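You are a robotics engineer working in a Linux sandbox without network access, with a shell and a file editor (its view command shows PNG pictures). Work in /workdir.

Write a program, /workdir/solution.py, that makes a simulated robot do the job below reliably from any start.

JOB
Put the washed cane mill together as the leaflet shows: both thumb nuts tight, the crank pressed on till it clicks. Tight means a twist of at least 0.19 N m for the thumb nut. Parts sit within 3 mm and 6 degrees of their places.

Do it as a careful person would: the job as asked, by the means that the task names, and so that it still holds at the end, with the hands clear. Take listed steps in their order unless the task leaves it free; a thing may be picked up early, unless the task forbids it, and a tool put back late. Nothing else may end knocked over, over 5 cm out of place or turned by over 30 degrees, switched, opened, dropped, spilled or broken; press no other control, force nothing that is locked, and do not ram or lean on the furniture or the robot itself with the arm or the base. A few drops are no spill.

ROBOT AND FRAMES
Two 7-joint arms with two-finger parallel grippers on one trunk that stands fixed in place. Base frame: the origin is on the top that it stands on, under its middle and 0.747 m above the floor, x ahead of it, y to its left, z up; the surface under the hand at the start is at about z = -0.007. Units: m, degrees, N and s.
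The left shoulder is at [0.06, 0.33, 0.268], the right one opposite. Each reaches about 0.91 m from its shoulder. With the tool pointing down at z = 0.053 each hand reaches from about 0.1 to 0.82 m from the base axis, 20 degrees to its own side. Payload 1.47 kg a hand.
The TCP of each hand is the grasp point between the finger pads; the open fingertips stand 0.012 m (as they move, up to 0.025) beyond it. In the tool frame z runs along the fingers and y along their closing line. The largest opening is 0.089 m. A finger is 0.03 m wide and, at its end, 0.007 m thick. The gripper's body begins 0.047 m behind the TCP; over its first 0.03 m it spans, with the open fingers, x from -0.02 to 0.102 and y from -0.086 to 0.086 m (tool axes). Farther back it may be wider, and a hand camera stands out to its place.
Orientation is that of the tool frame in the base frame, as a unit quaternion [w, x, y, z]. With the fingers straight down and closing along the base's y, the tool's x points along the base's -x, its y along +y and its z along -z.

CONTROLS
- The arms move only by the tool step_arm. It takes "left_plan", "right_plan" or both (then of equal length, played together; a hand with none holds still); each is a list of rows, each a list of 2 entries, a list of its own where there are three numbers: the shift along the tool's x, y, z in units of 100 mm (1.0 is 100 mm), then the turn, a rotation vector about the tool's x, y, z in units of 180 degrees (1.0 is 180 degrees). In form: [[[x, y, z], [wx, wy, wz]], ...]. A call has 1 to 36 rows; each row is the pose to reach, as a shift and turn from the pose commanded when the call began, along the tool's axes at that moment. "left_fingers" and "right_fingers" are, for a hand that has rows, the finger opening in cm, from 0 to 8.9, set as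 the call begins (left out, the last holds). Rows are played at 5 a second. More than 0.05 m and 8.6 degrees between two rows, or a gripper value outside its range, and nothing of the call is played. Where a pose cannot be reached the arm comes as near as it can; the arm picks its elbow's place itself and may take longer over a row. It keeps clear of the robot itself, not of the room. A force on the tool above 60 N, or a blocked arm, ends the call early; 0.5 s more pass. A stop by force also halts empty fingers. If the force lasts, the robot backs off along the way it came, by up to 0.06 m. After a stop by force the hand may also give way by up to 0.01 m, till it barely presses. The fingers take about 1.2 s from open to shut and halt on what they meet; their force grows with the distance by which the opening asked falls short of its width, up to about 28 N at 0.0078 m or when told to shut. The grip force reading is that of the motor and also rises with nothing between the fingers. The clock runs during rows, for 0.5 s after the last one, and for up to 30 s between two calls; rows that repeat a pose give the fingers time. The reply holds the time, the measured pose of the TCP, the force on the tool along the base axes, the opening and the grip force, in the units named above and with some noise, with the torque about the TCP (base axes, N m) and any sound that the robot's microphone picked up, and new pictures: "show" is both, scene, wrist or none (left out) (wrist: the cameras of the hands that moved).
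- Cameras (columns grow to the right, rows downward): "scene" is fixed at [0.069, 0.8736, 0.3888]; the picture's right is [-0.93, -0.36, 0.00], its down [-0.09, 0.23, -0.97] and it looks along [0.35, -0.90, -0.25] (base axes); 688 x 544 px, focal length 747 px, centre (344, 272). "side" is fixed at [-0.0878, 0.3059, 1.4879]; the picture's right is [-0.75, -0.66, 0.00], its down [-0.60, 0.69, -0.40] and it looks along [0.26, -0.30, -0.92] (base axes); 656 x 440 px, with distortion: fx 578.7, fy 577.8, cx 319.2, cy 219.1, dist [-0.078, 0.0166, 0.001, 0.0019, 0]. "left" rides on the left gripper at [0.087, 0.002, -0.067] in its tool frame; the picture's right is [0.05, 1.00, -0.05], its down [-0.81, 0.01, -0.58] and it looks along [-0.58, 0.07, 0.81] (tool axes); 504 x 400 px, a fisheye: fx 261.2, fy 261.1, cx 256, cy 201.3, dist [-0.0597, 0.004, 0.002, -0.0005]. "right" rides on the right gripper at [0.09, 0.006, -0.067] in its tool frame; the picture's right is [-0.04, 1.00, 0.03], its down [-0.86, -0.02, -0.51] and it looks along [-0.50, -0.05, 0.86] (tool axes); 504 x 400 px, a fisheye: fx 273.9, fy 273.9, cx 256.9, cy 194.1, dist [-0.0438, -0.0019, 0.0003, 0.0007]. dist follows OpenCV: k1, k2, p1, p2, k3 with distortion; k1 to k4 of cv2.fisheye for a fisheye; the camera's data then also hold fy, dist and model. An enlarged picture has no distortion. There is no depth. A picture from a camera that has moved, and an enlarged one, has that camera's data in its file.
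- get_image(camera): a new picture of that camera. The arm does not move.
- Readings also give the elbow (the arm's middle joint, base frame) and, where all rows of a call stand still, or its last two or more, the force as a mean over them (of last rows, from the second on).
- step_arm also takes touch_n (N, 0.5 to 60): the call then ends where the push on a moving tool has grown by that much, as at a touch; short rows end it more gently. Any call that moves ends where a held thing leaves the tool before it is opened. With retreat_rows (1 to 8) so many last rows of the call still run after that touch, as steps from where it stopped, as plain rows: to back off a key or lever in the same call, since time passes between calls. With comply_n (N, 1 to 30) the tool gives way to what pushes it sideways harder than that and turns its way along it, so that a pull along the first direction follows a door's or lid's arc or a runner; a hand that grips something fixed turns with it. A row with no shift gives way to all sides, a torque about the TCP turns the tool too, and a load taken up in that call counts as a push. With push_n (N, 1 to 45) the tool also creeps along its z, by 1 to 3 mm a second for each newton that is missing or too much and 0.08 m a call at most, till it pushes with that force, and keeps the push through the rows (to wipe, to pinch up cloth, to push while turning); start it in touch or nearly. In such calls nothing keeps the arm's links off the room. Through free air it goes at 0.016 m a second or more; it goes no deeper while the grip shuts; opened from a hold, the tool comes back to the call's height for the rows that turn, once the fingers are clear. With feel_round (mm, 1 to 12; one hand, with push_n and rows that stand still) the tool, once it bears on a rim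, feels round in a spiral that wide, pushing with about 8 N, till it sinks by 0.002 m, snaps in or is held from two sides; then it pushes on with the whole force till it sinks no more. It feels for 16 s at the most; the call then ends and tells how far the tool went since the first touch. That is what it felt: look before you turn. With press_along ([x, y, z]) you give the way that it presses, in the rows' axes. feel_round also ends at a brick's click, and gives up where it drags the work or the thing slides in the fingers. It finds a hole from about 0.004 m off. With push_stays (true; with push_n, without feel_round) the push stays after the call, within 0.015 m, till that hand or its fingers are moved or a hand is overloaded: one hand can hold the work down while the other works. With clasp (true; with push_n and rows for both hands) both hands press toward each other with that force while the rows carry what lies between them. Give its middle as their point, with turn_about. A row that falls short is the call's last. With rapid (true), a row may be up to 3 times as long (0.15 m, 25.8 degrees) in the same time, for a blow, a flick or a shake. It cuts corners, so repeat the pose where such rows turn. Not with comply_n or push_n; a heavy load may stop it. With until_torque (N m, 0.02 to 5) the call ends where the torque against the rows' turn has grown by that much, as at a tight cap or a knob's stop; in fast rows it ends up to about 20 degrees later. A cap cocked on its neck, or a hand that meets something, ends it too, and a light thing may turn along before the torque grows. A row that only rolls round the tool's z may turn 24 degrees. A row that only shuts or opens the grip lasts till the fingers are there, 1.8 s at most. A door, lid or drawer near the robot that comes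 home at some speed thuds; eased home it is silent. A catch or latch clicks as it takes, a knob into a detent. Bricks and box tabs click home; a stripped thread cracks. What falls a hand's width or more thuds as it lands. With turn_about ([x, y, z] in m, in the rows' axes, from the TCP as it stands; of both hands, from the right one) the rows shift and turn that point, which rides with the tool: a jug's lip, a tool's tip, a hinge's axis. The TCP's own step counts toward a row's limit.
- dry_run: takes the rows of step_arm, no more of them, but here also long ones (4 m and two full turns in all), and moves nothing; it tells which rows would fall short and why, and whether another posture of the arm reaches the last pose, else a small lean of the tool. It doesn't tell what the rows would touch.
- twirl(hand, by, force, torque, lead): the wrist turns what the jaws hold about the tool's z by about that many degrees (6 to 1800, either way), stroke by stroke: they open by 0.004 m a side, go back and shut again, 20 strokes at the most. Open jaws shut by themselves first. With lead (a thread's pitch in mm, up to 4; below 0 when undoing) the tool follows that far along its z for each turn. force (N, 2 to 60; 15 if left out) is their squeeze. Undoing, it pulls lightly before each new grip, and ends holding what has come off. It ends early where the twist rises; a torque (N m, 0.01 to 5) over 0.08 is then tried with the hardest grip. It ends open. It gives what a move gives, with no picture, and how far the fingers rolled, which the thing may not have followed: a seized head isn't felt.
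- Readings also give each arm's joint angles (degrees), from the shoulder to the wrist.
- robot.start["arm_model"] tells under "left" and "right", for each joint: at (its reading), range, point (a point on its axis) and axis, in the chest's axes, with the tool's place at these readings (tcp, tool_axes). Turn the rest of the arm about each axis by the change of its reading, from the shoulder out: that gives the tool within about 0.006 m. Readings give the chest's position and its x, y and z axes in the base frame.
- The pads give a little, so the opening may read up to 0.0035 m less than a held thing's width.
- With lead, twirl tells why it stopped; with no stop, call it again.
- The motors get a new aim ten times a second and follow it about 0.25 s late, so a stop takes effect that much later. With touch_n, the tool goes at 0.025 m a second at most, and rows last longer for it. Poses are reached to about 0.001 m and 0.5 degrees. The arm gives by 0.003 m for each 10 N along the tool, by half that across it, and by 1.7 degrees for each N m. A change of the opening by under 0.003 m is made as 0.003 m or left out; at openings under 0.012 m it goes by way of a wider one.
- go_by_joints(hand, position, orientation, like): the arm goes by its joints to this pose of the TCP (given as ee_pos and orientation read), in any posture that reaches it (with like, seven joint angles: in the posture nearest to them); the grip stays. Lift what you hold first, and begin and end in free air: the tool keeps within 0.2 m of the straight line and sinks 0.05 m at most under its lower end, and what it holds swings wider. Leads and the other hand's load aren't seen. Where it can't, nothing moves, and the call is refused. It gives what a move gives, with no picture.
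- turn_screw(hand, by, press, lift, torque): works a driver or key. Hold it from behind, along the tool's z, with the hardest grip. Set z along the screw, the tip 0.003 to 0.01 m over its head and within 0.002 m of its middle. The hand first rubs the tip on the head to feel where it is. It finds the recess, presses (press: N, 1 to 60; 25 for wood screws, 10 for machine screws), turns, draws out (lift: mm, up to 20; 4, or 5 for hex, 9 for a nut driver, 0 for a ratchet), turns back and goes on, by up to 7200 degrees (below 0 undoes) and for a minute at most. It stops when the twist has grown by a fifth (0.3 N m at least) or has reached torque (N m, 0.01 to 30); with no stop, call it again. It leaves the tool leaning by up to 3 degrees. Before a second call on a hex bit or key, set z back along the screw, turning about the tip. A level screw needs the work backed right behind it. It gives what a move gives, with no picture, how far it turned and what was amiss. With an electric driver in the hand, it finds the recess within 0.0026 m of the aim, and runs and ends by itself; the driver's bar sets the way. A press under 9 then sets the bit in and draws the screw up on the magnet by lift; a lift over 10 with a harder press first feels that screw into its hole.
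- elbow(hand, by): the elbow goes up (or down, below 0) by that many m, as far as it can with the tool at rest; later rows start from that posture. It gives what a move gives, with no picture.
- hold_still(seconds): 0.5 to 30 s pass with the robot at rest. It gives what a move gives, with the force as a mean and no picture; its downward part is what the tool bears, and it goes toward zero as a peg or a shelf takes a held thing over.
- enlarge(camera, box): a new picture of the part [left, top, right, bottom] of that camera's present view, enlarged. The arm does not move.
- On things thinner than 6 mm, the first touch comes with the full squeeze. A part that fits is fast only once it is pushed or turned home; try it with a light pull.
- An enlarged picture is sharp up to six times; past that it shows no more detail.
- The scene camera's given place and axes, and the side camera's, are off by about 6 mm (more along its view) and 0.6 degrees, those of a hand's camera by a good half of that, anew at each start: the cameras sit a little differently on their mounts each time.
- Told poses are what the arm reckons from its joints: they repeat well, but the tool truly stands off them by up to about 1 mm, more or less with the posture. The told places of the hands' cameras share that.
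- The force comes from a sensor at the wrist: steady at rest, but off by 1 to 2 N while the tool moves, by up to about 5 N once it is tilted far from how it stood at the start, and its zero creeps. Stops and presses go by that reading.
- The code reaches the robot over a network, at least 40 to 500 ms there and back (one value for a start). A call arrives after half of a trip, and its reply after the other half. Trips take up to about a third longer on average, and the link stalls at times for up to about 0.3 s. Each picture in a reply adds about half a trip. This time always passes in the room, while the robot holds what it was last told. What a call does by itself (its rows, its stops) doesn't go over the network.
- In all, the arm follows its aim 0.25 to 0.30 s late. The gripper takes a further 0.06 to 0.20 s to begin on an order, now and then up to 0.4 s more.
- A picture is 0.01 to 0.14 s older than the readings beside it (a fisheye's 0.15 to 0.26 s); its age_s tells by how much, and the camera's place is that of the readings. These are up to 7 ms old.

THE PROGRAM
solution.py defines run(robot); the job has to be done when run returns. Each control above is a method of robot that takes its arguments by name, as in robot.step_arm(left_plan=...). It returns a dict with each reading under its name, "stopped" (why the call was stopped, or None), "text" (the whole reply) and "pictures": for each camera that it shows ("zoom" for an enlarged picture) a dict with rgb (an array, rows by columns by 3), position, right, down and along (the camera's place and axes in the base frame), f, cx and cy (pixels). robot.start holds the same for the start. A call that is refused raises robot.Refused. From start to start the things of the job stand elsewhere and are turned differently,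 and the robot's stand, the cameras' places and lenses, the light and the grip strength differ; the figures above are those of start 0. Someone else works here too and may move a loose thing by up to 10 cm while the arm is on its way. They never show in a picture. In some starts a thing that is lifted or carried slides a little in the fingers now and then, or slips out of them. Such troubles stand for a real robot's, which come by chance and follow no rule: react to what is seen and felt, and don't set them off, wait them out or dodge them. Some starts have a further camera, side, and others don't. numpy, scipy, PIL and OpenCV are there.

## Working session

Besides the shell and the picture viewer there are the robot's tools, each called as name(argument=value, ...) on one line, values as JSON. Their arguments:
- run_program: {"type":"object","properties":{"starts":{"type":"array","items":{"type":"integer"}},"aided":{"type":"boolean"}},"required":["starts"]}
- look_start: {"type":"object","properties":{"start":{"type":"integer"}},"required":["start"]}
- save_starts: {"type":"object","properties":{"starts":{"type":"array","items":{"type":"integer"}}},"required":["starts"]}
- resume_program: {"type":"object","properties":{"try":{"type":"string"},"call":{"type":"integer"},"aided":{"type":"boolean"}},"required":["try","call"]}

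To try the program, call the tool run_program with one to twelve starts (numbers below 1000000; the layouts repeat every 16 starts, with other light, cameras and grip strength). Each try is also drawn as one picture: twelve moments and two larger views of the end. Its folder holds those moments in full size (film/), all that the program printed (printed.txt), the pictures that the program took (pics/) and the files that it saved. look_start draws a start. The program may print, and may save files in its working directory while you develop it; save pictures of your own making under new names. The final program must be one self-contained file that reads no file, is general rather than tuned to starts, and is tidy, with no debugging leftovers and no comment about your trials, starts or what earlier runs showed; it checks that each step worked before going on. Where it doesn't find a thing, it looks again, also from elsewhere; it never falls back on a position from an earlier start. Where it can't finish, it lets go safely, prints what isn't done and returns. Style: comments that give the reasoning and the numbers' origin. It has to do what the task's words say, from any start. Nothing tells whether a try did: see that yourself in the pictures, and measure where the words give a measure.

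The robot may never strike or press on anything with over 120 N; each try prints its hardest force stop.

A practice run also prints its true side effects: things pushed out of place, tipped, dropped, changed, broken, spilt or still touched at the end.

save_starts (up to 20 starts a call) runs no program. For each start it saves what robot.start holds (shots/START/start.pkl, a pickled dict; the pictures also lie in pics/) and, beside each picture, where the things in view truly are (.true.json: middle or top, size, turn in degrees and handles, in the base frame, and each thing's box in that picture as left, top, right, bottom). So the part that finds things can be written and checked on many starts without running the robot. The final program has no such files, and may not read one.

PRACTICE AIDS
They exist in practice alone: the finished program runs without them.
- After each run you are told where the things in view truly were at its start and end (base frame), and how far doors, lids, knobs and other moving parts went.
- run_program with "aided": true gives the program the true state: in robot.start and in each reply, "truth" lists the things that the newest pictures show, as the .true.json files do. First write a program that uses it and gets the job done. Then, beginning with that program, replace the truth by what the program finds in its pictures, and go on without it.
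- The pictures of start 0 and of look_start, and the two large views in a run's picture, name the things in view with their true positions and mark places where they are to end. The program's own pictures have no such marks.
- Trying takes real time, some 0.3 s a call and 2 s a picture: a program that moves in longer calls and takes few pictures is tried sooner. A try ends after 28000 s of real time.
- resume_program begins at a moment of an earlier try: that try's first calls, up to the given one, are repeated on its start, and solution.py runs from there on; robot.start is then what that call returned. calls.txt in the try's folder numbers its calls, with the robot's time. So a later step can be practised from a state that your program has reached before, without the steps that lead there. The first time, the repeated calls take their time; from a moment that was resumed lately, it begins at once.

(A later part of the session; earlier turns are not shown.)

```bash
cd /workdir && cat src/a_geom.py src/b_solids.py src/c_parts.py
```

```text
import contextlib
import functools
import itertools

import cv2
import numpy as np
from scipy.optimize import least_squares
from scipy.spatial import ConvexHull
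from scipy.spatial.transform import Rotation

cv2.setNumThreads(1)

MM = 0.001
X, Y, Z = np.eye(3)


# ----------------------------------------------------------------------------
# Poses: 4 x 4 matrices, metres and degrees
# ----------------------------------------------------------------------------

def norm(v):
    return np.sqrt(dot(v, v))


def unit(v):
    v = np.asarray(v, float)
    return v / np.maximum(norm(v), 1e-12)[..., None]


def dot(a, b):
    return np.einsum("...i,...i", a, b)


def wrap(degrees, period=360.0):
    return (degrees + period / 2) % period - period / 2


def angle(a, b):
    return np.degrees(np.arccos(np.clip(dot(unit(a), unit(b)), -1, 1)))


def bearing(v):
    return np.degrees(np.arctan2(v[..., 1], v[..., 0]))


def pose(R=np.eye(3), p=(0, 0, 0)):
    T = np.eye(4)
    T[:3, :3], T[:3, 3] = R, p
    return T


def shift(v):
    return pose(p=v)


def turn(axis, degrees=None, about=(0, 0, 0)):
    """A turn round an axis through a point; without degrees, the axis's length gives them."""
    vector = np.asarray(axis, float) if degrees is None else unit(axis) * degrees
    R = cv2.Rodrigues(np.radians(vector))[0]
    return pose(R, about - R @ about)


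def turn_vector(T):
    return Rotation.from_matrix(T[..., :3, :3]).as_rotvec(degrees=True)


def swing(a, b, about=(0, 0, 0)):
    """The smallest turn that takes direction a to direction b."""
    return turn(np.cross(a, b) + 1e-12, angle(a, b), about)


def invert(T):
    return np.linalg.inv(T)


def apply(T, points):
    return points @ np.swapaxes(T[..., :3, :3], -1, -2) + (T[..., None, :3, 3] if T.ndim > 2 else T[:3, 3])


def blend(A, B, share):
    R = turn(turn_vector(B @ invert(A)) * share) @ A
    return pose(R[:3, :3], A[:3, 3] + share * (B[:3, 3] - A[:3, 3]))


# ----------------------------------------------------------------------------
# Solids. One description serves twice: its signed distance tells what a hand
# would hit and what hides what, and its edges are fitted to the pictures.
# Lengths in this section are millimetres.
# ----------------------------------------------------------------------------

class Convex:
    """The hull of some corners, or several copies of it spaced evenly round z."""

    def __init__(self, corners, frame=np.eye(4), copies=1, drawn=True):
        corners = np.array(corners, float)
        self.middle, self.half = (corners.min(0) + corners.max(0)) / 2, np.ptp(corners, axis=0) / 2
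        self.frame, self.inverse, self.copies, self.drawn = frame, invert(frame), copies, drawn
        hull = ConvexHull(corners)
        planes = hull.equations
        self.slanted = np.unique(planes[np.abs(planes[:, :3]).max(1) < 0.9999].round(4), axis=0)
        creases = {tuple(sorted(set(hull.simplices[i]) & set(hull.simplices[k])))
                   for i, beside in enumerate(hull.neighbors) for k in beside if planes[i, :3] @ planes[k, :3] < 0.95}
        self.creases = corners[np.array(sorted(creases))]

    def distance(self, points):
        q = apply(self.inverse, points)
        if self.copies > 1:
            r, a = np.hypot(q[:, 0], q[:, 1]), np.radians(wrap(bearing(q), 360 / self.copies))
            q = np.column_stack([r * np.cos(a), r * np.sin(a), q[:, 2]])
        x, y, z = (np.abs(q[:, i] - self.middle[i]) - self.half[i] for i in range(3))
        outside = np.sqrt(np.maximum(x, 0) ** 2 + np.maximum(y, 0) ** 2 + np.maximum(z, 0) ** 2)
        d = outside + np.minimum(np.maximum(np.maximum(x, y), z), 0)
        for plane in self.slanted:
            d = np.maximum(d, q @ plane[:3] + plane[3])
        return d

    def edges(self, step):
        points, tangents = [], []
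        for a, b in self.creases:
            n = int(norm(b - a) / step + 0.1)
            points += [a + (b - a) * (i + 1) / (n + 1) for i in range(n)]
            tangents += [unit(b - a)] * n
        frames = [self.frame @ turn(Z, 360 * i / self.copies) for i in range(self.copies)]
        points, tangents = np.reshape(points, (-1, 3)), np.reshape(tangents, (-1, 3))
        return (np.vstack([apply(F, points) for F in frames]),
                np.vstack([tangents @ F[:3, :3].T for F in frames]))

    def outline(self, eye, step):
        return np.zeros((0, 3)), np.zeros((0, 3))


def box(x, y, z, frame=np.eye(4), drawn=True):
    return Convex(list(itertools.product(x, y, z)), frame, drawn=drawn)


class Lathe:
    """A turned solid; its section is a list of (radius, height), counterclockwise."""

    CELL = 0.15

    def __init__(self, section, frame=np.eye(4), drawn=True):
        self.section = np.array(section, float)
        self.frame, self.inverse, self.drawn = frame, invert(frame), drawn
        self.sides = [(a, b) for a, b in zip(self.section, np.roll(self.section, -1, 0)) if a[0] + b[0] > 0]
        self.low, self.high = np.array([0, self.section[:, 1].min() - 2]), self.section.max(0) + 2
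        self.table = None

    def tabulate(self):
        r, z = np.meshgrid(*(np.arange(lo, hi + self.CELL, self.CELL, dtype=np.float32)
                             for lo, hi in zip(self.low, self.high)), indexing="ij")
        nearest, inside = np.full(r.shape, 1e3, np.float32), np.zeros(r.shape, bool)
        for (r0, z0), (r1, z1) in self.sides:
            dr, dz = r1 - r0, z1 - z0
            t = np.clip(((r - r0) * dr + (z - z0) * dz) / (dr * dr + dz * dz), 0, 1)
            nearest = np.minimum(nearest, np.hypot(r - r0 - t * dr, z - z0 - t * dz))
            if dz:
                inside ^= ((z0 > z) != (z1 > z)) & (r < r0 + (z - z0) * dr / dz)
        self.table = np.where(inside, -nearest, nearest).astype(np.float32)

    def distance(self, points):
        if self.table is None:
            self.tabulate()
        q = apply(self.inverse, points)
        r, z = np.sqrt(q[:, 0] ** 2 + q[:, 1] ** 2), q[:, 2]
        rc, zc = np.minimum(r, self.high[0]), np.clip(z, self.low[1], self.high[1])
        near = self.table[(rc / self.CELL + 0.5).astype(int), ((zc - self.low[1]) / self.CELL + 0.5).astype(int)]
        beyond = np.sqrt((r - rc) ** 2 + (z - zc) ** 2)
        return np.where(beyond > 0, np.maximum(np.sqrt(near ** 2 + beyond ** 2), beyond + 2), near)

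    def placed(self, r, z, azimuth, tangent):
        points = np.column_stack([r * np.cos(azimuth), r * np.sin(azimuth), z + 0 * azimuth])
        return apply(self.frame, points), np.column_stack(tangent) @ self.frame[:3, :3].T

    def edges(self, step):
        rings = []
        for r, z in self.section[self.section[:, 0] > 0]:
            a = np.linspace(0, 2 * np.pi, max(16, int(2 * np.pi * r / step)), endpoint=False)
            rings.append(self.placed(r, z, a, (-np.sin(a), np.cos(a), 0 * a)))
        return [np.vstack(part) for part in zip(*rings)]

    def outline(self, eye, step):
        """The lines along which the outer faces turn away from the eye."""
        e = apply(self.inverse, eye)
        lines = [(np.zeros((0, 3)), np.zeros((0, 3)))]
        for a, b in self.sides:
            n = int(norm(b - a) / step)
            dr, dz = unit(b - a)
            if n and dz > 0.3:
                r, z = (a + ((np.arange(n) + 1) / (n + 1))[:, None] * (b - a)).T
                cosine = (r + dr / dz * (e[2] - z)) / max(np.hypot(e[0], e[1]), 1e-6)
                ok = np.abs(cosine) < 0.95
                for sign in (-1, 1):
                    az = np.arctan2(e[1], e[0]) + sign * np.arccos(cosine[ok])
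                    lines.append(self.placed(r[ok], z[ok], az, (dr * np.cos(az), dr * np.sin(az), dz + 0 * az)))
        return [np.vstack(part) for part in zip(*lines)]


def rod(radius, z0, z1, x=0.0, y=0.0, frame=np.eye(4), drawn=True):
    return Lathe([(0, z0), (radius, z0), (radius, z1), (0, z1)], frame @ shift((x, y, 0)), drawn)


def bore(radius, z0, z1, x=0.0, y=0.0, frame=np.eye(4)):
    """A round hole. It cuts 1 mm beyond its rims, so that no skin is left over its mouth."""
    hole = rod(radius, z0, z1, x, y, frame)
    hole.distance = rod(radius, z0 - 1, z1 + 1, x, y, frame).distance
    return hole


def slot(x, y, z):
    hole = box(x, y, z)
    hole.distance = box(x, y, (z[0], z[1] + 1)).distance
    return hole


class Shape:
    """Solids joined together, less their bores; step is the spacing of the edge points."""

    def __init__(self, solids, bores=(), step=2.0):
        self.solids, self.bores, self.step = solids, bores, step
        every = [(s.drawn, *s.edges(step)) for s in (*solids, *bores)]
        self.hull = np.vstack([p for _, p, _ in every])
        self.low, self.high = self.hull.min(0), self.hull.max(0)
        self.middle, self.corners = (self.low + self.high) / 2, np.array(list(itertools.product(*zip(self.low, self.high))))
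        self.radius, self.skin = norm(self.hull - self.middle).max(), self.hull[::len(self.hull) // 150 + 1]
        drawn = np.concatenate([np.full(len(p), d) for d, p, _ in every]) & (self.distance(self.hull) > -0.2)
        self.points, self.tangents = self.hull[drawn], np.vstack([t for _, _, t in every])[drawn]

    def core(self):
        """Points spread through the inside."""
        points = np.random.default_rng(0).uniform(self.low, self.high, (4000, 3))
        return points[self.distance(points) < -0.5][:200]

    def distance(self, points):
        d = self.solids[0].distance(points)
        for solid in self.solids[1:]:
            d = np.minimum(d, solid.distance(points))
        for bore in self.bores:
            d = np.maximum(d, -bore.distance(points))
        return d

    def hides(self, points, eye, margin=-0.15):
        """Which points have this shape (grown by margin) between them and the eye."""
        rays = unit(eye - points) + 1e-12
        a, b = (self.low - 1 - margin - points) / rays, (self.high + 1 + margin - points) / rays
        t = np.maximum(np.minimum(a, b).max(1), 0.5)
        end = np.minimum(np.maximum(a, b).min(1), norm(eye - points))
        hidden = np.zeros(len(points), bool)
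        live = np.flatnonzero(t < end)
        for i in range(40):
            if not len(live):
                break
            d = self.distance(points[live] + t[live, None] * rays[live]) - margin
            hidden[live[d < 0]] = True
            t[live] += np.maximum(d, 0.5 + 0.12 * i)
            live = live[(d >= 0) & (t[live] < end[live])]
        return hidden

    def seen_edges(self, eye):
        lines = [(self.points, self.tangents)] + [s.outline(eye, self.step) for s in self.solids if s.drawn]
        points, tangents = (np.vstack(part) for part in zip(*lines))
        seen = ~self.hides(points, eye)
        return points[seen], tangents[seen]


class Body:
    """A shape standing somewhere; size is this kit's size against the nominal drawing."""

    def __init__(self, shape, T, size=1.0):
        self.shape, self.T, self.size = shape, T, size

    def world(self, points):
        return apply(self.T, np.asarray(points, float) * (self.size * MM))

    def local(self, points):
        return (points - self.T[:3, 3]) @ self.T[:3, :3] / (self.size * MM)

    @property
    def middle(self):
        return self.world(self.shape.middle)

    @property
    def radius(self):
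        return self.shape.radius * self.size * MM

    def distance(self, points, within=0.06):
        """Signed distance in metres; beyond `within`, that of the bounding box will do."""
        q = self.local(points)
        d = norm(np.maximum(np.maximum(self.shape.low - q, q - self.shape.high), 0))
        near = d * (self.size * MM) < within
        if near.any():
            d[near] = self.shape.distance(q[near])
        return d * (self.size * MM)

    def hides(self, points, eye, margin=1.0):
        return self.shape.hides(self.local(points), self.local(eye), margin)


# ----------------------------------------------------------------------------
# The kit's drawings, measured from enlarged pictures, in millimetres at size 1.
# The mill's frame: origin on the table under the middle roller, x toward the
# cup's end, y toward the back. Each part is drawn upright, as it is fitted.
# ----------------------------------------------------------------------------

DECK, POST_TOP, STUD_TOP, SEAT_FLOOR = 47.3, 130.45, 155.5, 3.7
ROLLERS_X, POSTS_X = (0.0, -54.0, 54.0), (-106.1, 106.1)
SEAT, FEED_SLOT, CHUTE_SLOT = (56.8, -102.3), (-27.05, -42.7, 34.1), (56.9, -53.2, 31.0)
SHANK, FLANGE, STUB, PLATE, CUP_HEIGHT, SPIGOT = 11.32, 7.62, 14.95, 11.2, 30.1, 9.8
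TEETH = 14
BOARD = 5.7


def socket(x, y, z, half_length):
    """The walls of a slot, the pillar under them, and the slot itself."""
    across = (x - half_length - 3.6, x + half_length + 3.6)
    return ([box(across, (y - 6.55, y + 6.55), (z, z + 13.25)), box(across, (y - 6.55, -40), (4, z), drawn=False)],
            slot((x - half_length, x + half_length), (y - 2.95, y + 2.95), (z, z + 13.25)))


def mill_shape():
    (feed_walls, feed_slot), (chute_walls, chute_slot) = socket(*FEED_SLOT, 24.2), socket(*CHUTE_SLOT, 10.17)
    post = [(0, DECK), (9.42, DECK), (9.42, POST_TOP), (3.74, POST_TOP), (3.74, 153.5), (2.8, STUD_TOP), (0, STUD_TOP)]
    seat = [(0, 0), (32.14, 0), (32.14, 10.4), (27.16, 10.4), (25.27, 8.45), (25.27, SEAT_FLOOR), (0, SEAT_FLOOR)]
    return Shape([box((-121.2, 121.2), (-35.95, 34.1), (2, DECK)), box((-128.3, 128.3), (-59.2, 38.4), (0, 4.2)),
                  box((-121.2, 121.2), (-47.3, -30), (2, 33.2)), box((-89.6, 89.6), (29.3, 33.7), (42, 52.85)),
                  *feed_walls, *chute_walls, Lathe(seat, shift((*SEAT, 0))),
                  *(Lathe(post, shift((x, 0, 0))) for x in POSTS_X)],
                 [feed_slot, chute_slot, *(bore(9.8, 34.2, DECK, x) for x in ROLLERS_X)], step=3.5)


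def roller_shape(height):
    tooth = [(x, side * y, z) for x, y in ((22.5, 2.8), (29.37, 1.5)) for side in (-1, 1) for z in (77.3, 83.4)]
    return Shape([Lathe([(0, 0), (4.5, 0), (5.63, 1.2), (5.63, STUB), (22.6, STUB), (23.6, 15.85), (23.6, 72.8),
                         (23.25, 88.0), (5.63, 88.0), (5.63, height - 1.2), (4.5, height), (0, height)]),
                  Convex(tooth + [(22.5, 0, 72.6), (22.5, 0, 88.1)], copies=TEETH)], step=2.5)


def chute_shape():
    slope = shift((0, 0, 14.5)) @ turn(X, 3.0)
    return Shape([box((-9.5, 9.5), (-1.9, 1.9), (0, 15)), box((-13.2, 13.2), (-42.0, 14.3), (0, 1.9), slope),
                  *(box(x, (-42.0, 14.3), (0, 11.8), slope) for x in ((-13.2, -11.35), (11.35, 13.2)))])


class Grip:
    """Where the pads may go: their closing line, the width there, and the patch between two corners
    that they bear on. Only a final grip serves to fit the part; the others serve to turn it over."""

    def __init__(self, closing, width, corner, opposite, final=True, cost=0.0):
        self.closing, self.width, self.final, self.cost = closing, width, final, cost
        self.corners = np.array([corner, opposite], float)


class Kind:
    """A sort of part. rests: its directions that may point up as it is laid on the table; falls: further ones after a fall.
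    turns: into how many equal turns round its z it looks the same (0: it is round)."""

    def __init__(self, name, count, shape, colours, turns, rests, falls=(), grips=()):
        self.name, self.count, self.shape, self.colours = name, count, shape, colours
        self.turns, self.grips = turns, grips
        self.rests, self.falls = ([turn(Y, 180) if angle(up, -Z) < 1 else swing(up, Z) for up in ups] for ups in (rests, falls))


def roller(name, count, height):
    return Kind(name, count, roller_shape(height), ("brown", "grey"), TEETH, [Z, (1, 0, 0.086)], [],
                [Grip(Y, 11.3, (0, 0, 90), (0, 0, height - 1.5)), Grip(Y, 47.2, (0, 0, 35), (0, 0, 68), cost=0.5)])


MILL = Kind("mill", 1, mill_shape(), ("green",), 1, [Z])
BUSH = Kind("bush", 6, Shape([Lathe([(6.15, 0), (8.38, 0), (9.46, 1.1), (9.46, SHANK), (13.23, SHANK), (13.23, 18.94),
                                     (7.35, 18.94), (6.15, 17.7)])], step=1.5),
            ("yellow",), 0, [Z, X, (1, 0, 0.37)], [-Z],
            [Grip(Y, 26.5, (0, 0, SHANK), (0, 0, 18.9)), Grip(Y, 18.9, (0, 0, 1), (0, 0, 10), final=False)])
LONG_ROLLER, SHORT_ROLLER = roller("long-axle roller", 1, 137.1), roller("short-axle roller", 2, 112.6)
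FEED_PLATE = Kind("feed plate", 1, Shape([box((-23.57, 23.57), (-2.33, 2.33), (0, 69.9))],
                                         [bore(15.2, -2.33, 2.33, 0, 43.4, turn(X, 90))]),
                  ("red",), 2, [Z], [Y, X, -Z],
                  [Grip(Y, 4.7, (-20, 0, 56), (20, 0, 69.9)), Grip(X, 47.1, (0, -2.3, 46), (0, 2.3, 69.9)),
                   Grip(Y, 4.7, (-22, 0, 2), (22, 0, 28), final=False)])
CUP = Kind("cup", 1, Shape([Lathe([(0, 0), (23.45, 0), (24.63, 1.35), (24.63, CUP_HEIGHT), (21.47, CUP_HEIGHT),
                                   (21.47, 3.9), (0, 3.9)])]),
           ("grey",), 0, [Z], [-Z, X],
           [Grip(Y, 49.3, (0, 0, 13), (0, 0, CUP_HEIGHT)), Grip(Y, 49.3, (0, 0, 2), (0, 0, 18), final=False)])
STRAINER = Kind("strainer", 1, Shape([Lathe([(0, 0), (18.6, 0), (20.75, 1.73), (20.75, SPIGOT), (25.92, SPIGOT),
                                             (25.92, 18.37), (17.8, 18.37), (17.8, 2.6), (0, 2.6)])]),
                ("yellow",), 0, [Z], [-Z, X],
                [Grip(Y, 52.0, (0, 0, SPIGOT), (0, 0, 18.37)), Grip(Y, 41.5, (0, 0, 1.7), (0, 0, 9), final=False)])
CHUTE = Kind("chute", 1, chute_shape(), ("grey",), 1, [(0, 0.364, 1)], [X, -X, (0, 0.052, -1)],
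             [Grip(X, 26.4, (0, -30, 14), (0, -2, 25)), Grip((0, 1, 0.052), 56.3, (-13, -14, 14), (13, -14.6, 25), final=False)])
TOP_PLATE = Kind("top plate", 1, Shape([box((-121.2, 121.2), (-19.8, 19.8), (0, PLATE))],
                                       [*(bore(10.1, 0, PLATE, x) for x in ROLLERS_X),
                                        *(bore(4.58, 0, PLATE, x) for x in POSTS_X)], step=3),
                 ("green",), 2, [Z], [Y], [Grip(Y, 39.7, (-16, 0, 0), (16, 0, PLATE))])
NUT = Kind("thumb nut", 2, Shape([Lathe([(4.05, 0), (8.4, 0), (8.4, 4.9), (13.45, 4.9), (13.45, 15.17), (4.05, 15.17)])],
                                 step=1.5),
           ("grey",), 0, [Z], [-Z, X],
           [Grip(Y, 28.2, (0, 0, 4.9), (0, 0, 15.1)), Grip(Y, 16.8, (0, 0, 0), (0, 0, 4.4), final=False)])
CRANK = Kind("crank", 1, Shape([Lathe([(7.3, 0), (12.27, 0), (12.27, 21.5), (0, 21.5), (0, 17), (6, 17), (6, 1.3)]),
                                box((9, 111.9), (-6.95, 6.95), (8.0, 15.3)),
                                Lathe([(0, 15.3), (9.45, 15.3), (9.45, 56.4), (6.6, 59.2), (0, 59.2)], shift((102.6, 0, 0)))]),
             ("red", "brown"), 1, [(-0.028, 1, 0), (-0.028, -1, 0), (-0.08, 0, 1)], [],
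             [Grip(Y, 24.5, (0, 0, 3), (0, 0, 21.5)), Grip(X, 18.9, (102.6, 0, 22), (102.6, 0, 56), final=False),
              Grip(Z, 7.4, (35, -7, 11.65), (70, 7, 11.65), final=False)])
KINDS = (BUSH, LONG_ROLLER, SHORT_ROLLER, FEED_PLATE, CUP, STRAINER, CHUTE, TOP_PLATE, NUT, CRANK)

# What is fixed to the table round the mill, in the mill's frame: two draining boards, the leaflet's stand, the wall.
FURNITURE = (
    Shape([box((-402, -165), (-109, 71.4), (-20, BOARD)), box((-402, -165), (9, 66), (3, 22))], step=5),
    Shape([box((165.2, 434.8), (-91.2, 124.9), (-20, BOARD)), box((264.7, 288), (68.4, 96.5), (3, 13.4)),
           box((404, 430), (99, 112), (3, 19.8)), box((406, 424.4), (69.4, 76.6), (3, 20.3)),
           box((212.6, 222), (-88, -39), (3, 15.1)), box((373.6, 383), (-88, -39), (3, 15.1)),
           box((320.5, 377.2), (75.5, 89.4), (3, 18.9))], [slot((324, 373.7), (79, 86), (BOARD, 18.9))], step=5),
    Shape([Convex([(x, y, z) for x in (116, 536) for y, z in ((197, 0), (342, 259), (360, 0))])], step=10),
    Shape([box((-1000, 1000), (430, 530), (0, 1200))], step=50))
TABLE_X, TABLE_Y = (-630, 620), (-400, 420)
# The robot's own feet, columns and camera pole, in the base frame.
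STANDS = (*(Shape([box((-25, 145), (y - 63, y + 63), (-10, 10)), rod(64, 0, 330, 60, y)], step=10) for y in (-330, 330)),
          Shape([rod(60, -10, 40), Convex([(x + back, y, z) for x in (-35, 35) for y in (-30, 30)
                                           for back, z in ((0, 0), (-95, 820))])], step=10))
```

```bash
cd /workdir && cat src/d_vision.py src/e_search.py
```

```text
# ----------------------------------------------------------------------------
# Fitting a shape's edges to enlarged (and so undistorted) pictures
# ----------------------------------------------------------------------------

# Brightness and two colour differences: brass on pine differs in colour more than in brightness.
OPPONENT = np.array([[0.33, 0.34, 0.33], [0.7, -0.7, 0.0], [0.3, 0.3, -0.6]], np.float32)
FAINTEST_EDGE = 4.0     # grey levels; just above what the grain leaves after smoothing


class View:
    """An enlarged picture, the camera's pose, and the hand's own parts that stand in its way."""

    def __init__(self, picture, T, screens=(), gains=(1, 1, 1)):
        self.rgb, self.f, self.gains = picture["rgb"], picture["f"], np.float32(gains)
        self.centre = np.array([picture["cx"], picture["cy"]]) - 0.5
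        self.T, self.screens = T, list(screens)

    @property
    def eye(self):
        return self.T[:3, 3]

    def project(self, points):
        q = (points - self.eye) @ self.T[:3, :3]
        return self.centre + self.f * q[..., :2] / np.maximum(q[..., 2:], 1e-3)

    def shows(self, points, border=4):
        uv = self.project(points)
        return np.all((uv > border) & (uv < np.array(self.rgb.shape[1::-1]) - 1 - border), axis=-1)

    def pixels_per_metre(self, points):
        return self.f / ((points - self.eye) @ self.T[:3, 2])

    def on_level(self, uv, z):
        rays = np.column_stack([(uv - self.centre) / self.f, np.ones(len(uv))]) @ self.T[:3, :3].T
        return self.eye + rays * ((z - self.eye[2]) / np.minimum(rays[:, 2:], -0.2))

    def visible(self, points, others):
        seen = self.shows(points)
        if seen.any():
            # Only bodies near the line of sight can hide anything.
            middle = points[seen].mean(0)
            spread, line = norm(points[seen] - middle).max(), self.eye - middle
            for body in (*self.screens, *others):
                along = np.clip((body.middle - middle) @ line / (line @ line), 0, 1)
                if seen.any() and norm(body.middle - middle - along * line) < body.radius + spread:
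                    seen[seen] = ~body.hides(points[seen], self.eye)
        return seen

    def edges_of(self, body, others):
        """Edge points of the body (in its own frame) that this picture ought to show."""
        points, tangents = body.shape.seen_edges(body.local(self.eye))
        world = body.world(points)
        across = norm(np.cross(tangents @ body.T[:3, :3].T, unit(world - self.eye))) > 0.3
        seen = across & self.visible(world, others)
        return points[seen], tangents[seen]

    def find_edges(self, points, tangents, reach, slide):
        """Looks across each predicted edge for the real one, within reach (m).

        Gives the offsets in pixels, their contrast, their direction, and how an offset changes as its point moves."""
        uv, scale = self.project(points), self.pixels_per_metre(points)
        along = unit(self.project(points + 1e-4 * tangents) - uv)
        across = along[:, ::-1] * [1, -1]
        span = max(3.0, reach * np.median(scale))
        step, blur = span / 9, max(1.0, span / 12)
        side = 2 * blur
        grid = (slide + uv[:, None, None] + across[:, None, None] * (np.arange(-11, 12) * step)[:, None]
                + along[:, None, None] * np.array([-side, 0, side])[:, None, None])
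        u0, v0 = np.maximum(grid.min((0, 1, 2)) - 3 * blur, 0).astype(int)
        u1, v1 = np.maximum(grid.max((0, 1, 2)) + 3 * blur, 0).astype(int) + 2
        crop = self.rgb[v0:v1, u0:u1]
        if not crop.size:
            return np.zeros(len(uv)), np.zeros(len(uv)), across, np.zeros((len(uv), 3))
        image = cv2.GaussianBlur(cv2.transform(crop.astype(np.float32), OPPONENT), (0, 0), blur)
        strip = cv2.remap(image, (grid - [u0, v0]).reshape(len(uv), -1, 2).astype(np.float32), None,
                          cv2.INTER_LINEAR, borderMode=cv2.BORDER_REPLICATE).reshape(len(uv), 3, 23, 3)
        # A step of height h, blurred, has the slope h / (2.5 blur). Edges that run over 30 degrees off cancel out.
        rise = norm((strip[:, :, 2:] - strip[:, :, :-2]).mean(1)) / (2 * step)
        skew = norm(strip[:, 2, 1:-1] - strip[:, 0, 1:-1]) / (2 * side)
        left, mid, right = rise[:, :-2], rise[:, 1:-1], rise[:, 2:]
        contrast = np.sqrt(np.maximum(mid ** 2 - 3 * skew[:, 1:-1] ** 2, 0)) * 2.5 * blur
        contrast *= (mid >= left) & (mid > right) & (contrast > FAINTEST_EDGE)
        offset = (np.arange(-9, 10) + 0.5 * (right - left) / np.maximum(2 * mid - left - right, 1e-6)) * step
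        best = np.argmax(contrast / (contrast + 15) * np.exp(-(np.arange(-9, 10) / 8) ** 2), axis=1)
        rows = np.arange(len(uv))
        slope = np.column_stack([across, -dot(across, uv - self.centre) / self.f]) * scale[:, None]
        return np.clip(offset[rows, best], -span, span), contrast[rows, best], across, slope @ self.T[:3, :3].T


def fit(body, views, others=(), reach=0.004, give=(0.01,) * 3, lean=(10.0,) * 3, axes=np.eye(3)):
    """Moves the body so that its edges lie on those in the pictures; returns the share of them that do,
    in the direction where it is least: a plank's joint or a board's rim bears out one direction alone.

    give (m) and lean (degrees), along and round `axes`, say how far the first guess may be off."""
    guess, pivot, count = body.T, body.middle, 6 + 2 * len(views)
    # Pictures from different postures disagree by 0.15 % of their distance, so each may slide that far.
    slides = np.repeat([0.0015 * view.f if len(views) > 1 else 0.01 for view in views], 2)
    stiffness, slid = 1 / np.r_[give, np.radians(lean), slides] ** 2, np.zeros(len(slides))
    reaches = [reach * 0.55 ** i for i in range(9) if reach * 0.55 ** i > 0.0007] + [0.0005, 0.0005]
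    edges, seen_at = [], None
    body.support = body.seen = body.evidence = 0
    for reach in reaches:
        if seen_at is None or norm(apply(body.T - seen_at, body.shape.corners * MM)).max() > 0.004:
            edges, seen_at = [view.edges_of(body, others) for view in views], body.T
        rows = []
        for i, (view, (points, tangents)) in enumerate(zip(views, edges)):
            if len(points) > 5:
                world, J = body.world(points), np.zeros((len(points), count))
                offset, contrast, across, slope = view.find_edges(world, tangents @ body.T[:3, :3].T, reach,
                                                                  slid[2 * i:2 * i + 2])
                # An edge is good to half a pixel, and the drawing to 0.1 mm.
                scale = view.pixels_per_metre(world)
                noise = np.hypot(0.5, 0.0001 * scale)
                J[:, :3], J[:, 3:6], J[:, 6 + 2 * i:8 + 2 * i] = slope @ axes, np.cross(world - body.middle, slope) @ axes, across
                rows.append(np.column_stack([J / noise[:, None], offset / noise, contrast,
                                             np.maximum(reach * scale / noise, 4)]))
        if not rows:
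            return 0.0
        rows = np.vstack(rows)
        J, (offset, contrast, limit) = rows[:, :count], rows[:, count:].T
        gone = np.r_[(body.middle - pivot) @ axes, np.radians(turn_vector(body.T @ invert(guess))) @ axes, slid]
        move = np.zeros(count)
        for tight in (1.2, 0.8, 0.6, 0.6):
            weight = contrast / (contrast + 10) * np.maximum(1 - ((offset - J @ move) / (tight * limit)) ** 2, 0) ** 2
            # Neighbouring points err together, and coarse rounds are less sure than fine ones.
            weight *= 0.2 * (4 / limit) ** 2
            move = np.linalg.solve((J.T * weight) @ J + np.diag(stiffness), (J.T * weight) @ offset - stiffness * gone)
        body.T = shift(axes @ move[:3]) @ turn(axes @ np.degrees(move[3:6]), about=body.middle) @ body.T
        slid += move[6:]
    found, normals = (contrast > 0) & (np.abs(offset - J @ move) < 2.5), unit(J[:, :3])
    slack = 0.12 * len(found) * np.eye(3)
    shares = np.linalg.solve(normals.T @ normals + slack, normals[found].T @ normals[found] + found.mean() * slack)
    body.support, body.seen = np.linalg.eigvals(shares).real.min(), len(found)
    body.evidence = 2 * found.sum() - len(found)
    return body.support


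# ----------------------------------------------------------------------------
# Searching a picture for a kind of part
# ----------------------------------------------------------------------------

# Hue from and to (degrees), saturation from and to; wide, since light and paint vary.
COLOURS = {"green": (105, 185, 0.18, 1), "yellow": (26, 72, 0.4, 1), "red": (-30, 22, 0.38, 1),
           "brown": (-5, 36, 0.25, 1), "grey": (0, 360, 0, 0.2)}
DIRECTIONS = 8      # edge directions told apart
FEATURES = 72       # edge points in a template
CELL = 100 * MM     # over this much of the table, a part looks the same wherever it lies


class Part(Body):
    def __init__(self, kind, T, size):
        super().__init__(kind.shape, T, size)
        self.kind, self.fitted = kind, False

    def overlaps(self, other):
        apart = norm(self.middle - other.middle)
        return apart < 0.012 or apart < self.radius + other.radius and any(
            np.mean(a.distance(b.world(b.shape.core)) < 0) > 0.08 for a, b in ((self, other), (other, self)))

    def turned_from(self, T):
        """Degrees between this pose and T, not counting turns that leave the part looking the same."""
        lean = angle(self.T[:3, 2], T[:3, 2])
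        if not self.kind.turns or lean > 90:
            return lean
        spin = turn_vector(invert(T) @ swing(self.T[:3, 2], T[:3, 2]) @ self.T)[2]
        return np.hypot(lean, wrap(spin, 360 / self.kind.turns))


def colour_gains(views):
    """Most of what lies round the mill is the grey table top: these gains make it grey."""
    pixels = np.vstack([cv2.resize(view.rgb, (60, 60), interpolation=cv2.INTER_AREA).reshape(-1, 3) for view in views]) + 1.0
    tints = pixels / pixels.mean(1, keepdims=True)
    tint = np.median(tints, axis=0)
    return 1 / np.median(tints[np.argsort(norm(tints - tint))[:len(tints) // 3]], axis=0)


def colour_mask(rgb, gains, colours):
    hue, saturation, _ = cv2.split(cv2.cvtColor(rgb * gains + np.float32(4), cv2.COLOR_RGB2HSV))
    mask = np.zeros(hue.shape, bool)
    for h0, h1, s0, s1 in map(COLOURS.get, colours):
        mask |= ((hue - h0) % 360 <= h1 - h0) & (saturation >= s0) & (saturation <= s1)
    return mask


def edge_maps(rgb):
    """For each direction, how much every pixel looks like an edge that runs so (0 to 255)."""
    image = cv2.GaussianBlur(cv2.transform(rgb.astype(np.float32), OPPONENT), (0, 0), 0.7)
    gx, gy = (cv2.Sobel(image, cv2.CV_32F, i, 1 - i, scale=1 / 8) for i in (1, 0))
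    c, s = dot(gy, gy) - dot(gx, gx), -2 * dot(gx, gy)
    energy = np.hypot(c, s) + 1e-6
    # Strength levels off early, so that a dark nut on a dark table counts like a bright cup.
    strength = 255 * energy / (energy + (1 + 0.015 * image[..., 0]) ** 2)
    return [(strength * np.maximum((c * np.cos(a) + s * np.sin(a)) / energy, 0) ** 2).astype(np.uint8)
            for a in np.arange(DIRECTIONS) * 2 * np.pi / DIRECTIONS]


@functools.cache
def template(shape, direction):
    points, tangents = shape.seen_edges(shape.middle + 400 * unit(direction))
    across = norm(np.cross(tangents, unit(direction))) > 0.5
    chosen = np.linspace(0, across.sum() - 1, FEATURES).astype(int)
    return np.array([points[across][chosen] - shape.middle, tangents[across][chosen]])


def attitudes(kind, fallen):
    """Each way of lying, at every heading that looks different."""
    for rest in kind.rests + kind.falls * fallen:
        upright = abs(rest[2, 2]) > 0.999
        span = 360 if not upright else 360 // kind.turns if kind.turns else 1
        for heading in range(0, span, 15):
            yield turn(Z, heading) @ rest


class Matcher:
    """Lays templates over edge maps that are smeared and thinned out by a stride."""

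    def __init__(self, view, maps, zoom, stride, shape, size, level):
        self.view, self.zoom, self.shape, self.scale, self.level = view, zoom / stride, shape, size * MM, level
        smear = np.ones((max(3, 2 * stride - 1),) * 2)
        self.maps = np.array([cv2.dilate(m, smear)[::stride, ::stride] for m in maps])
        self.pad = int(2 * shape.radius + CELL / MM) // stride + 2
        self.padded = np.pad(self.maps, ((0, 0), (self.pad,) * 2, (self.pad,) * 2))

    def middles(self, turns, pixel):
        drop = ((self.shape.hull - self.shape.middle) @ turns[:, 2].T).min(0) * self.scale
        return self.view.on_level(np.tile(np.divide(pixel, self.zoom), (len(turns), 1)), self.level - drop[:, None])

    def scores(self, turns, corner, side):
        """Mean edge strength under each turned template, with its middle at each pixel of a square."""
        view, centre = self.view, np.add(corner, side / 2)
        middles = self.middles(turns, centre)
        directions = np.round(unit(np.einsum("ni,nij->nj", view.eye - middles, turns)) * 3).astype(int)
        features = np.array([template(self.shape, tuple(d)) for d in directions.tolist()])
        features = features @ np.swapaxes(turns, 1, 2)[:, None] * self.scale
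        points = view.project(middles[:, None] + features[:, 0])
        slant = np.round(bearing(view.project(middles[:, None] + features.sum(1)) - points) / 180 * DIRECTIONS)
        windows = np.lib.stride_tricks.sliding_window_view(self.padded, (side, side), (1, 2))
        at = np.clip(np.round(points * self.zoom - side / 2) + self.pad, 0, np.array(windows.shape[2:0:-1]) - 1).astype(int)
        return windows[slant.astype(int) % DIRECTIONS, at[..., 1], at[..., 0]].sum(1, dtype=np.uint16) / np.float32(255 * FEATURES)

    def everywhere(self, turns, side):
        rows, columns = self.maps.shape[1:]
        scores = np.zeros((len(turns), rows + side, columns + side), np.float32)
        for row, column in itertools.product(range(0, rows, side), range(0, columns, side)):
            near = self.maps[:, max(row - 8, 0):row + side + 8, max(column - 8, 0):column + side + 8]
            if (near.max((1, 2)) > 128).sum() >= DIRECTIONS / 2:
                scores[:, row:row + side, column:column + side] = self.scores(turns, (column, row), side)
        return scores[:, :rows, :columns]

    def best_near(self, kind, R, uv):
        spread = [0] if not kind.turns and abs(R[2, 2]) > 0.999 else np.arange(-9, 10, 3)
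        turns = np.array([turn(Z, a)[:3, :3] @ R for a in spread])
        corner = np.round(uv * self.zoom).astype(int) - 6
        scores = self.scores(turns, corner, 13)
        i, row, column = np.unravel_index(scores.argmax(), scores.shape)
        T = pose(turns[i], self.middles(turns[[i]], corner + [column, row])[0]) @ shift(-self.shape.middle * self.scale)
        return scores.max(), Part(kind, T, self.scale / MM)


def search(view, kinds, level, size, fallen=False):
    """Likely places of such parts lying at about that level: for each a score and its rival poses, the best first."""
    middle = view.on_level(np.array([view.rgb.shape[1::-1]]) / 2, level)
    zoom = min(1.0, 1000 / view.pixels_per_metre(middle)[0])
    per_metre = view.pixels_per_metre(middle)[0] * zoom
    small = cv2.resize(view.rgb, None, fx=zoom, fy=zoom, interpolation=cv2.INTER_AREA)
    maps, places = edge_maps(small), []
    for kind in kinds:
        tinted = maps * cv2.dilate(colour_mask(small, view.gains, kind.colours).astype(np.uint8), np.ones((5, 5)))
        # Headings 15 degrees apart leave the far ends an eighth of the radius off: the first pass allows for that.
        stride = int(np.clip(round(kind.shape.radius * MM * per_metre / 11), 2, 8))
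        coarse, fine = (Matcher(view, tinted, zoom, s, kind.shape, size, level) for s in (stride, (stride + 2) // 4))
        turns = np.array(list(attitudes(kind, fallen)))[:, :3, :3]
        scores = coarse.everywhere(turns, int(CELL * per_metre / stride))
        best = scores.max(0)
        peaks = (best > 0.42) & (best >= cv2.dilate(best, np.ones((9, 9))))
        for row, column in sorted(np.argwhere(peaks), key=lambda rc: -best[tuple(rc)])[:kind.count + 3]:
            around = scores[:, max(row - 2, 0):row + 3, max(column - 2, 0):column + 3].max((1, 2))
            rivals = sorted((fine.best_near(kind, turns[i], np.array([column, row]) / coarse.zoom)
                             for i in np.argsort(-around)[:10] if around[i] > 0.8 * around.max()), key=lambda r: -r[0])
            distinct = []
            for score, part in rivals:
                if score > 0.8 * rivals[0][0] and all(part.turned_from(other.T) > 15 for other in distinct):
                    distinct.append(part)
            places.append((rivals[0][0], distinct))
    return sorted(places, key=lambda place: -place[0])
```

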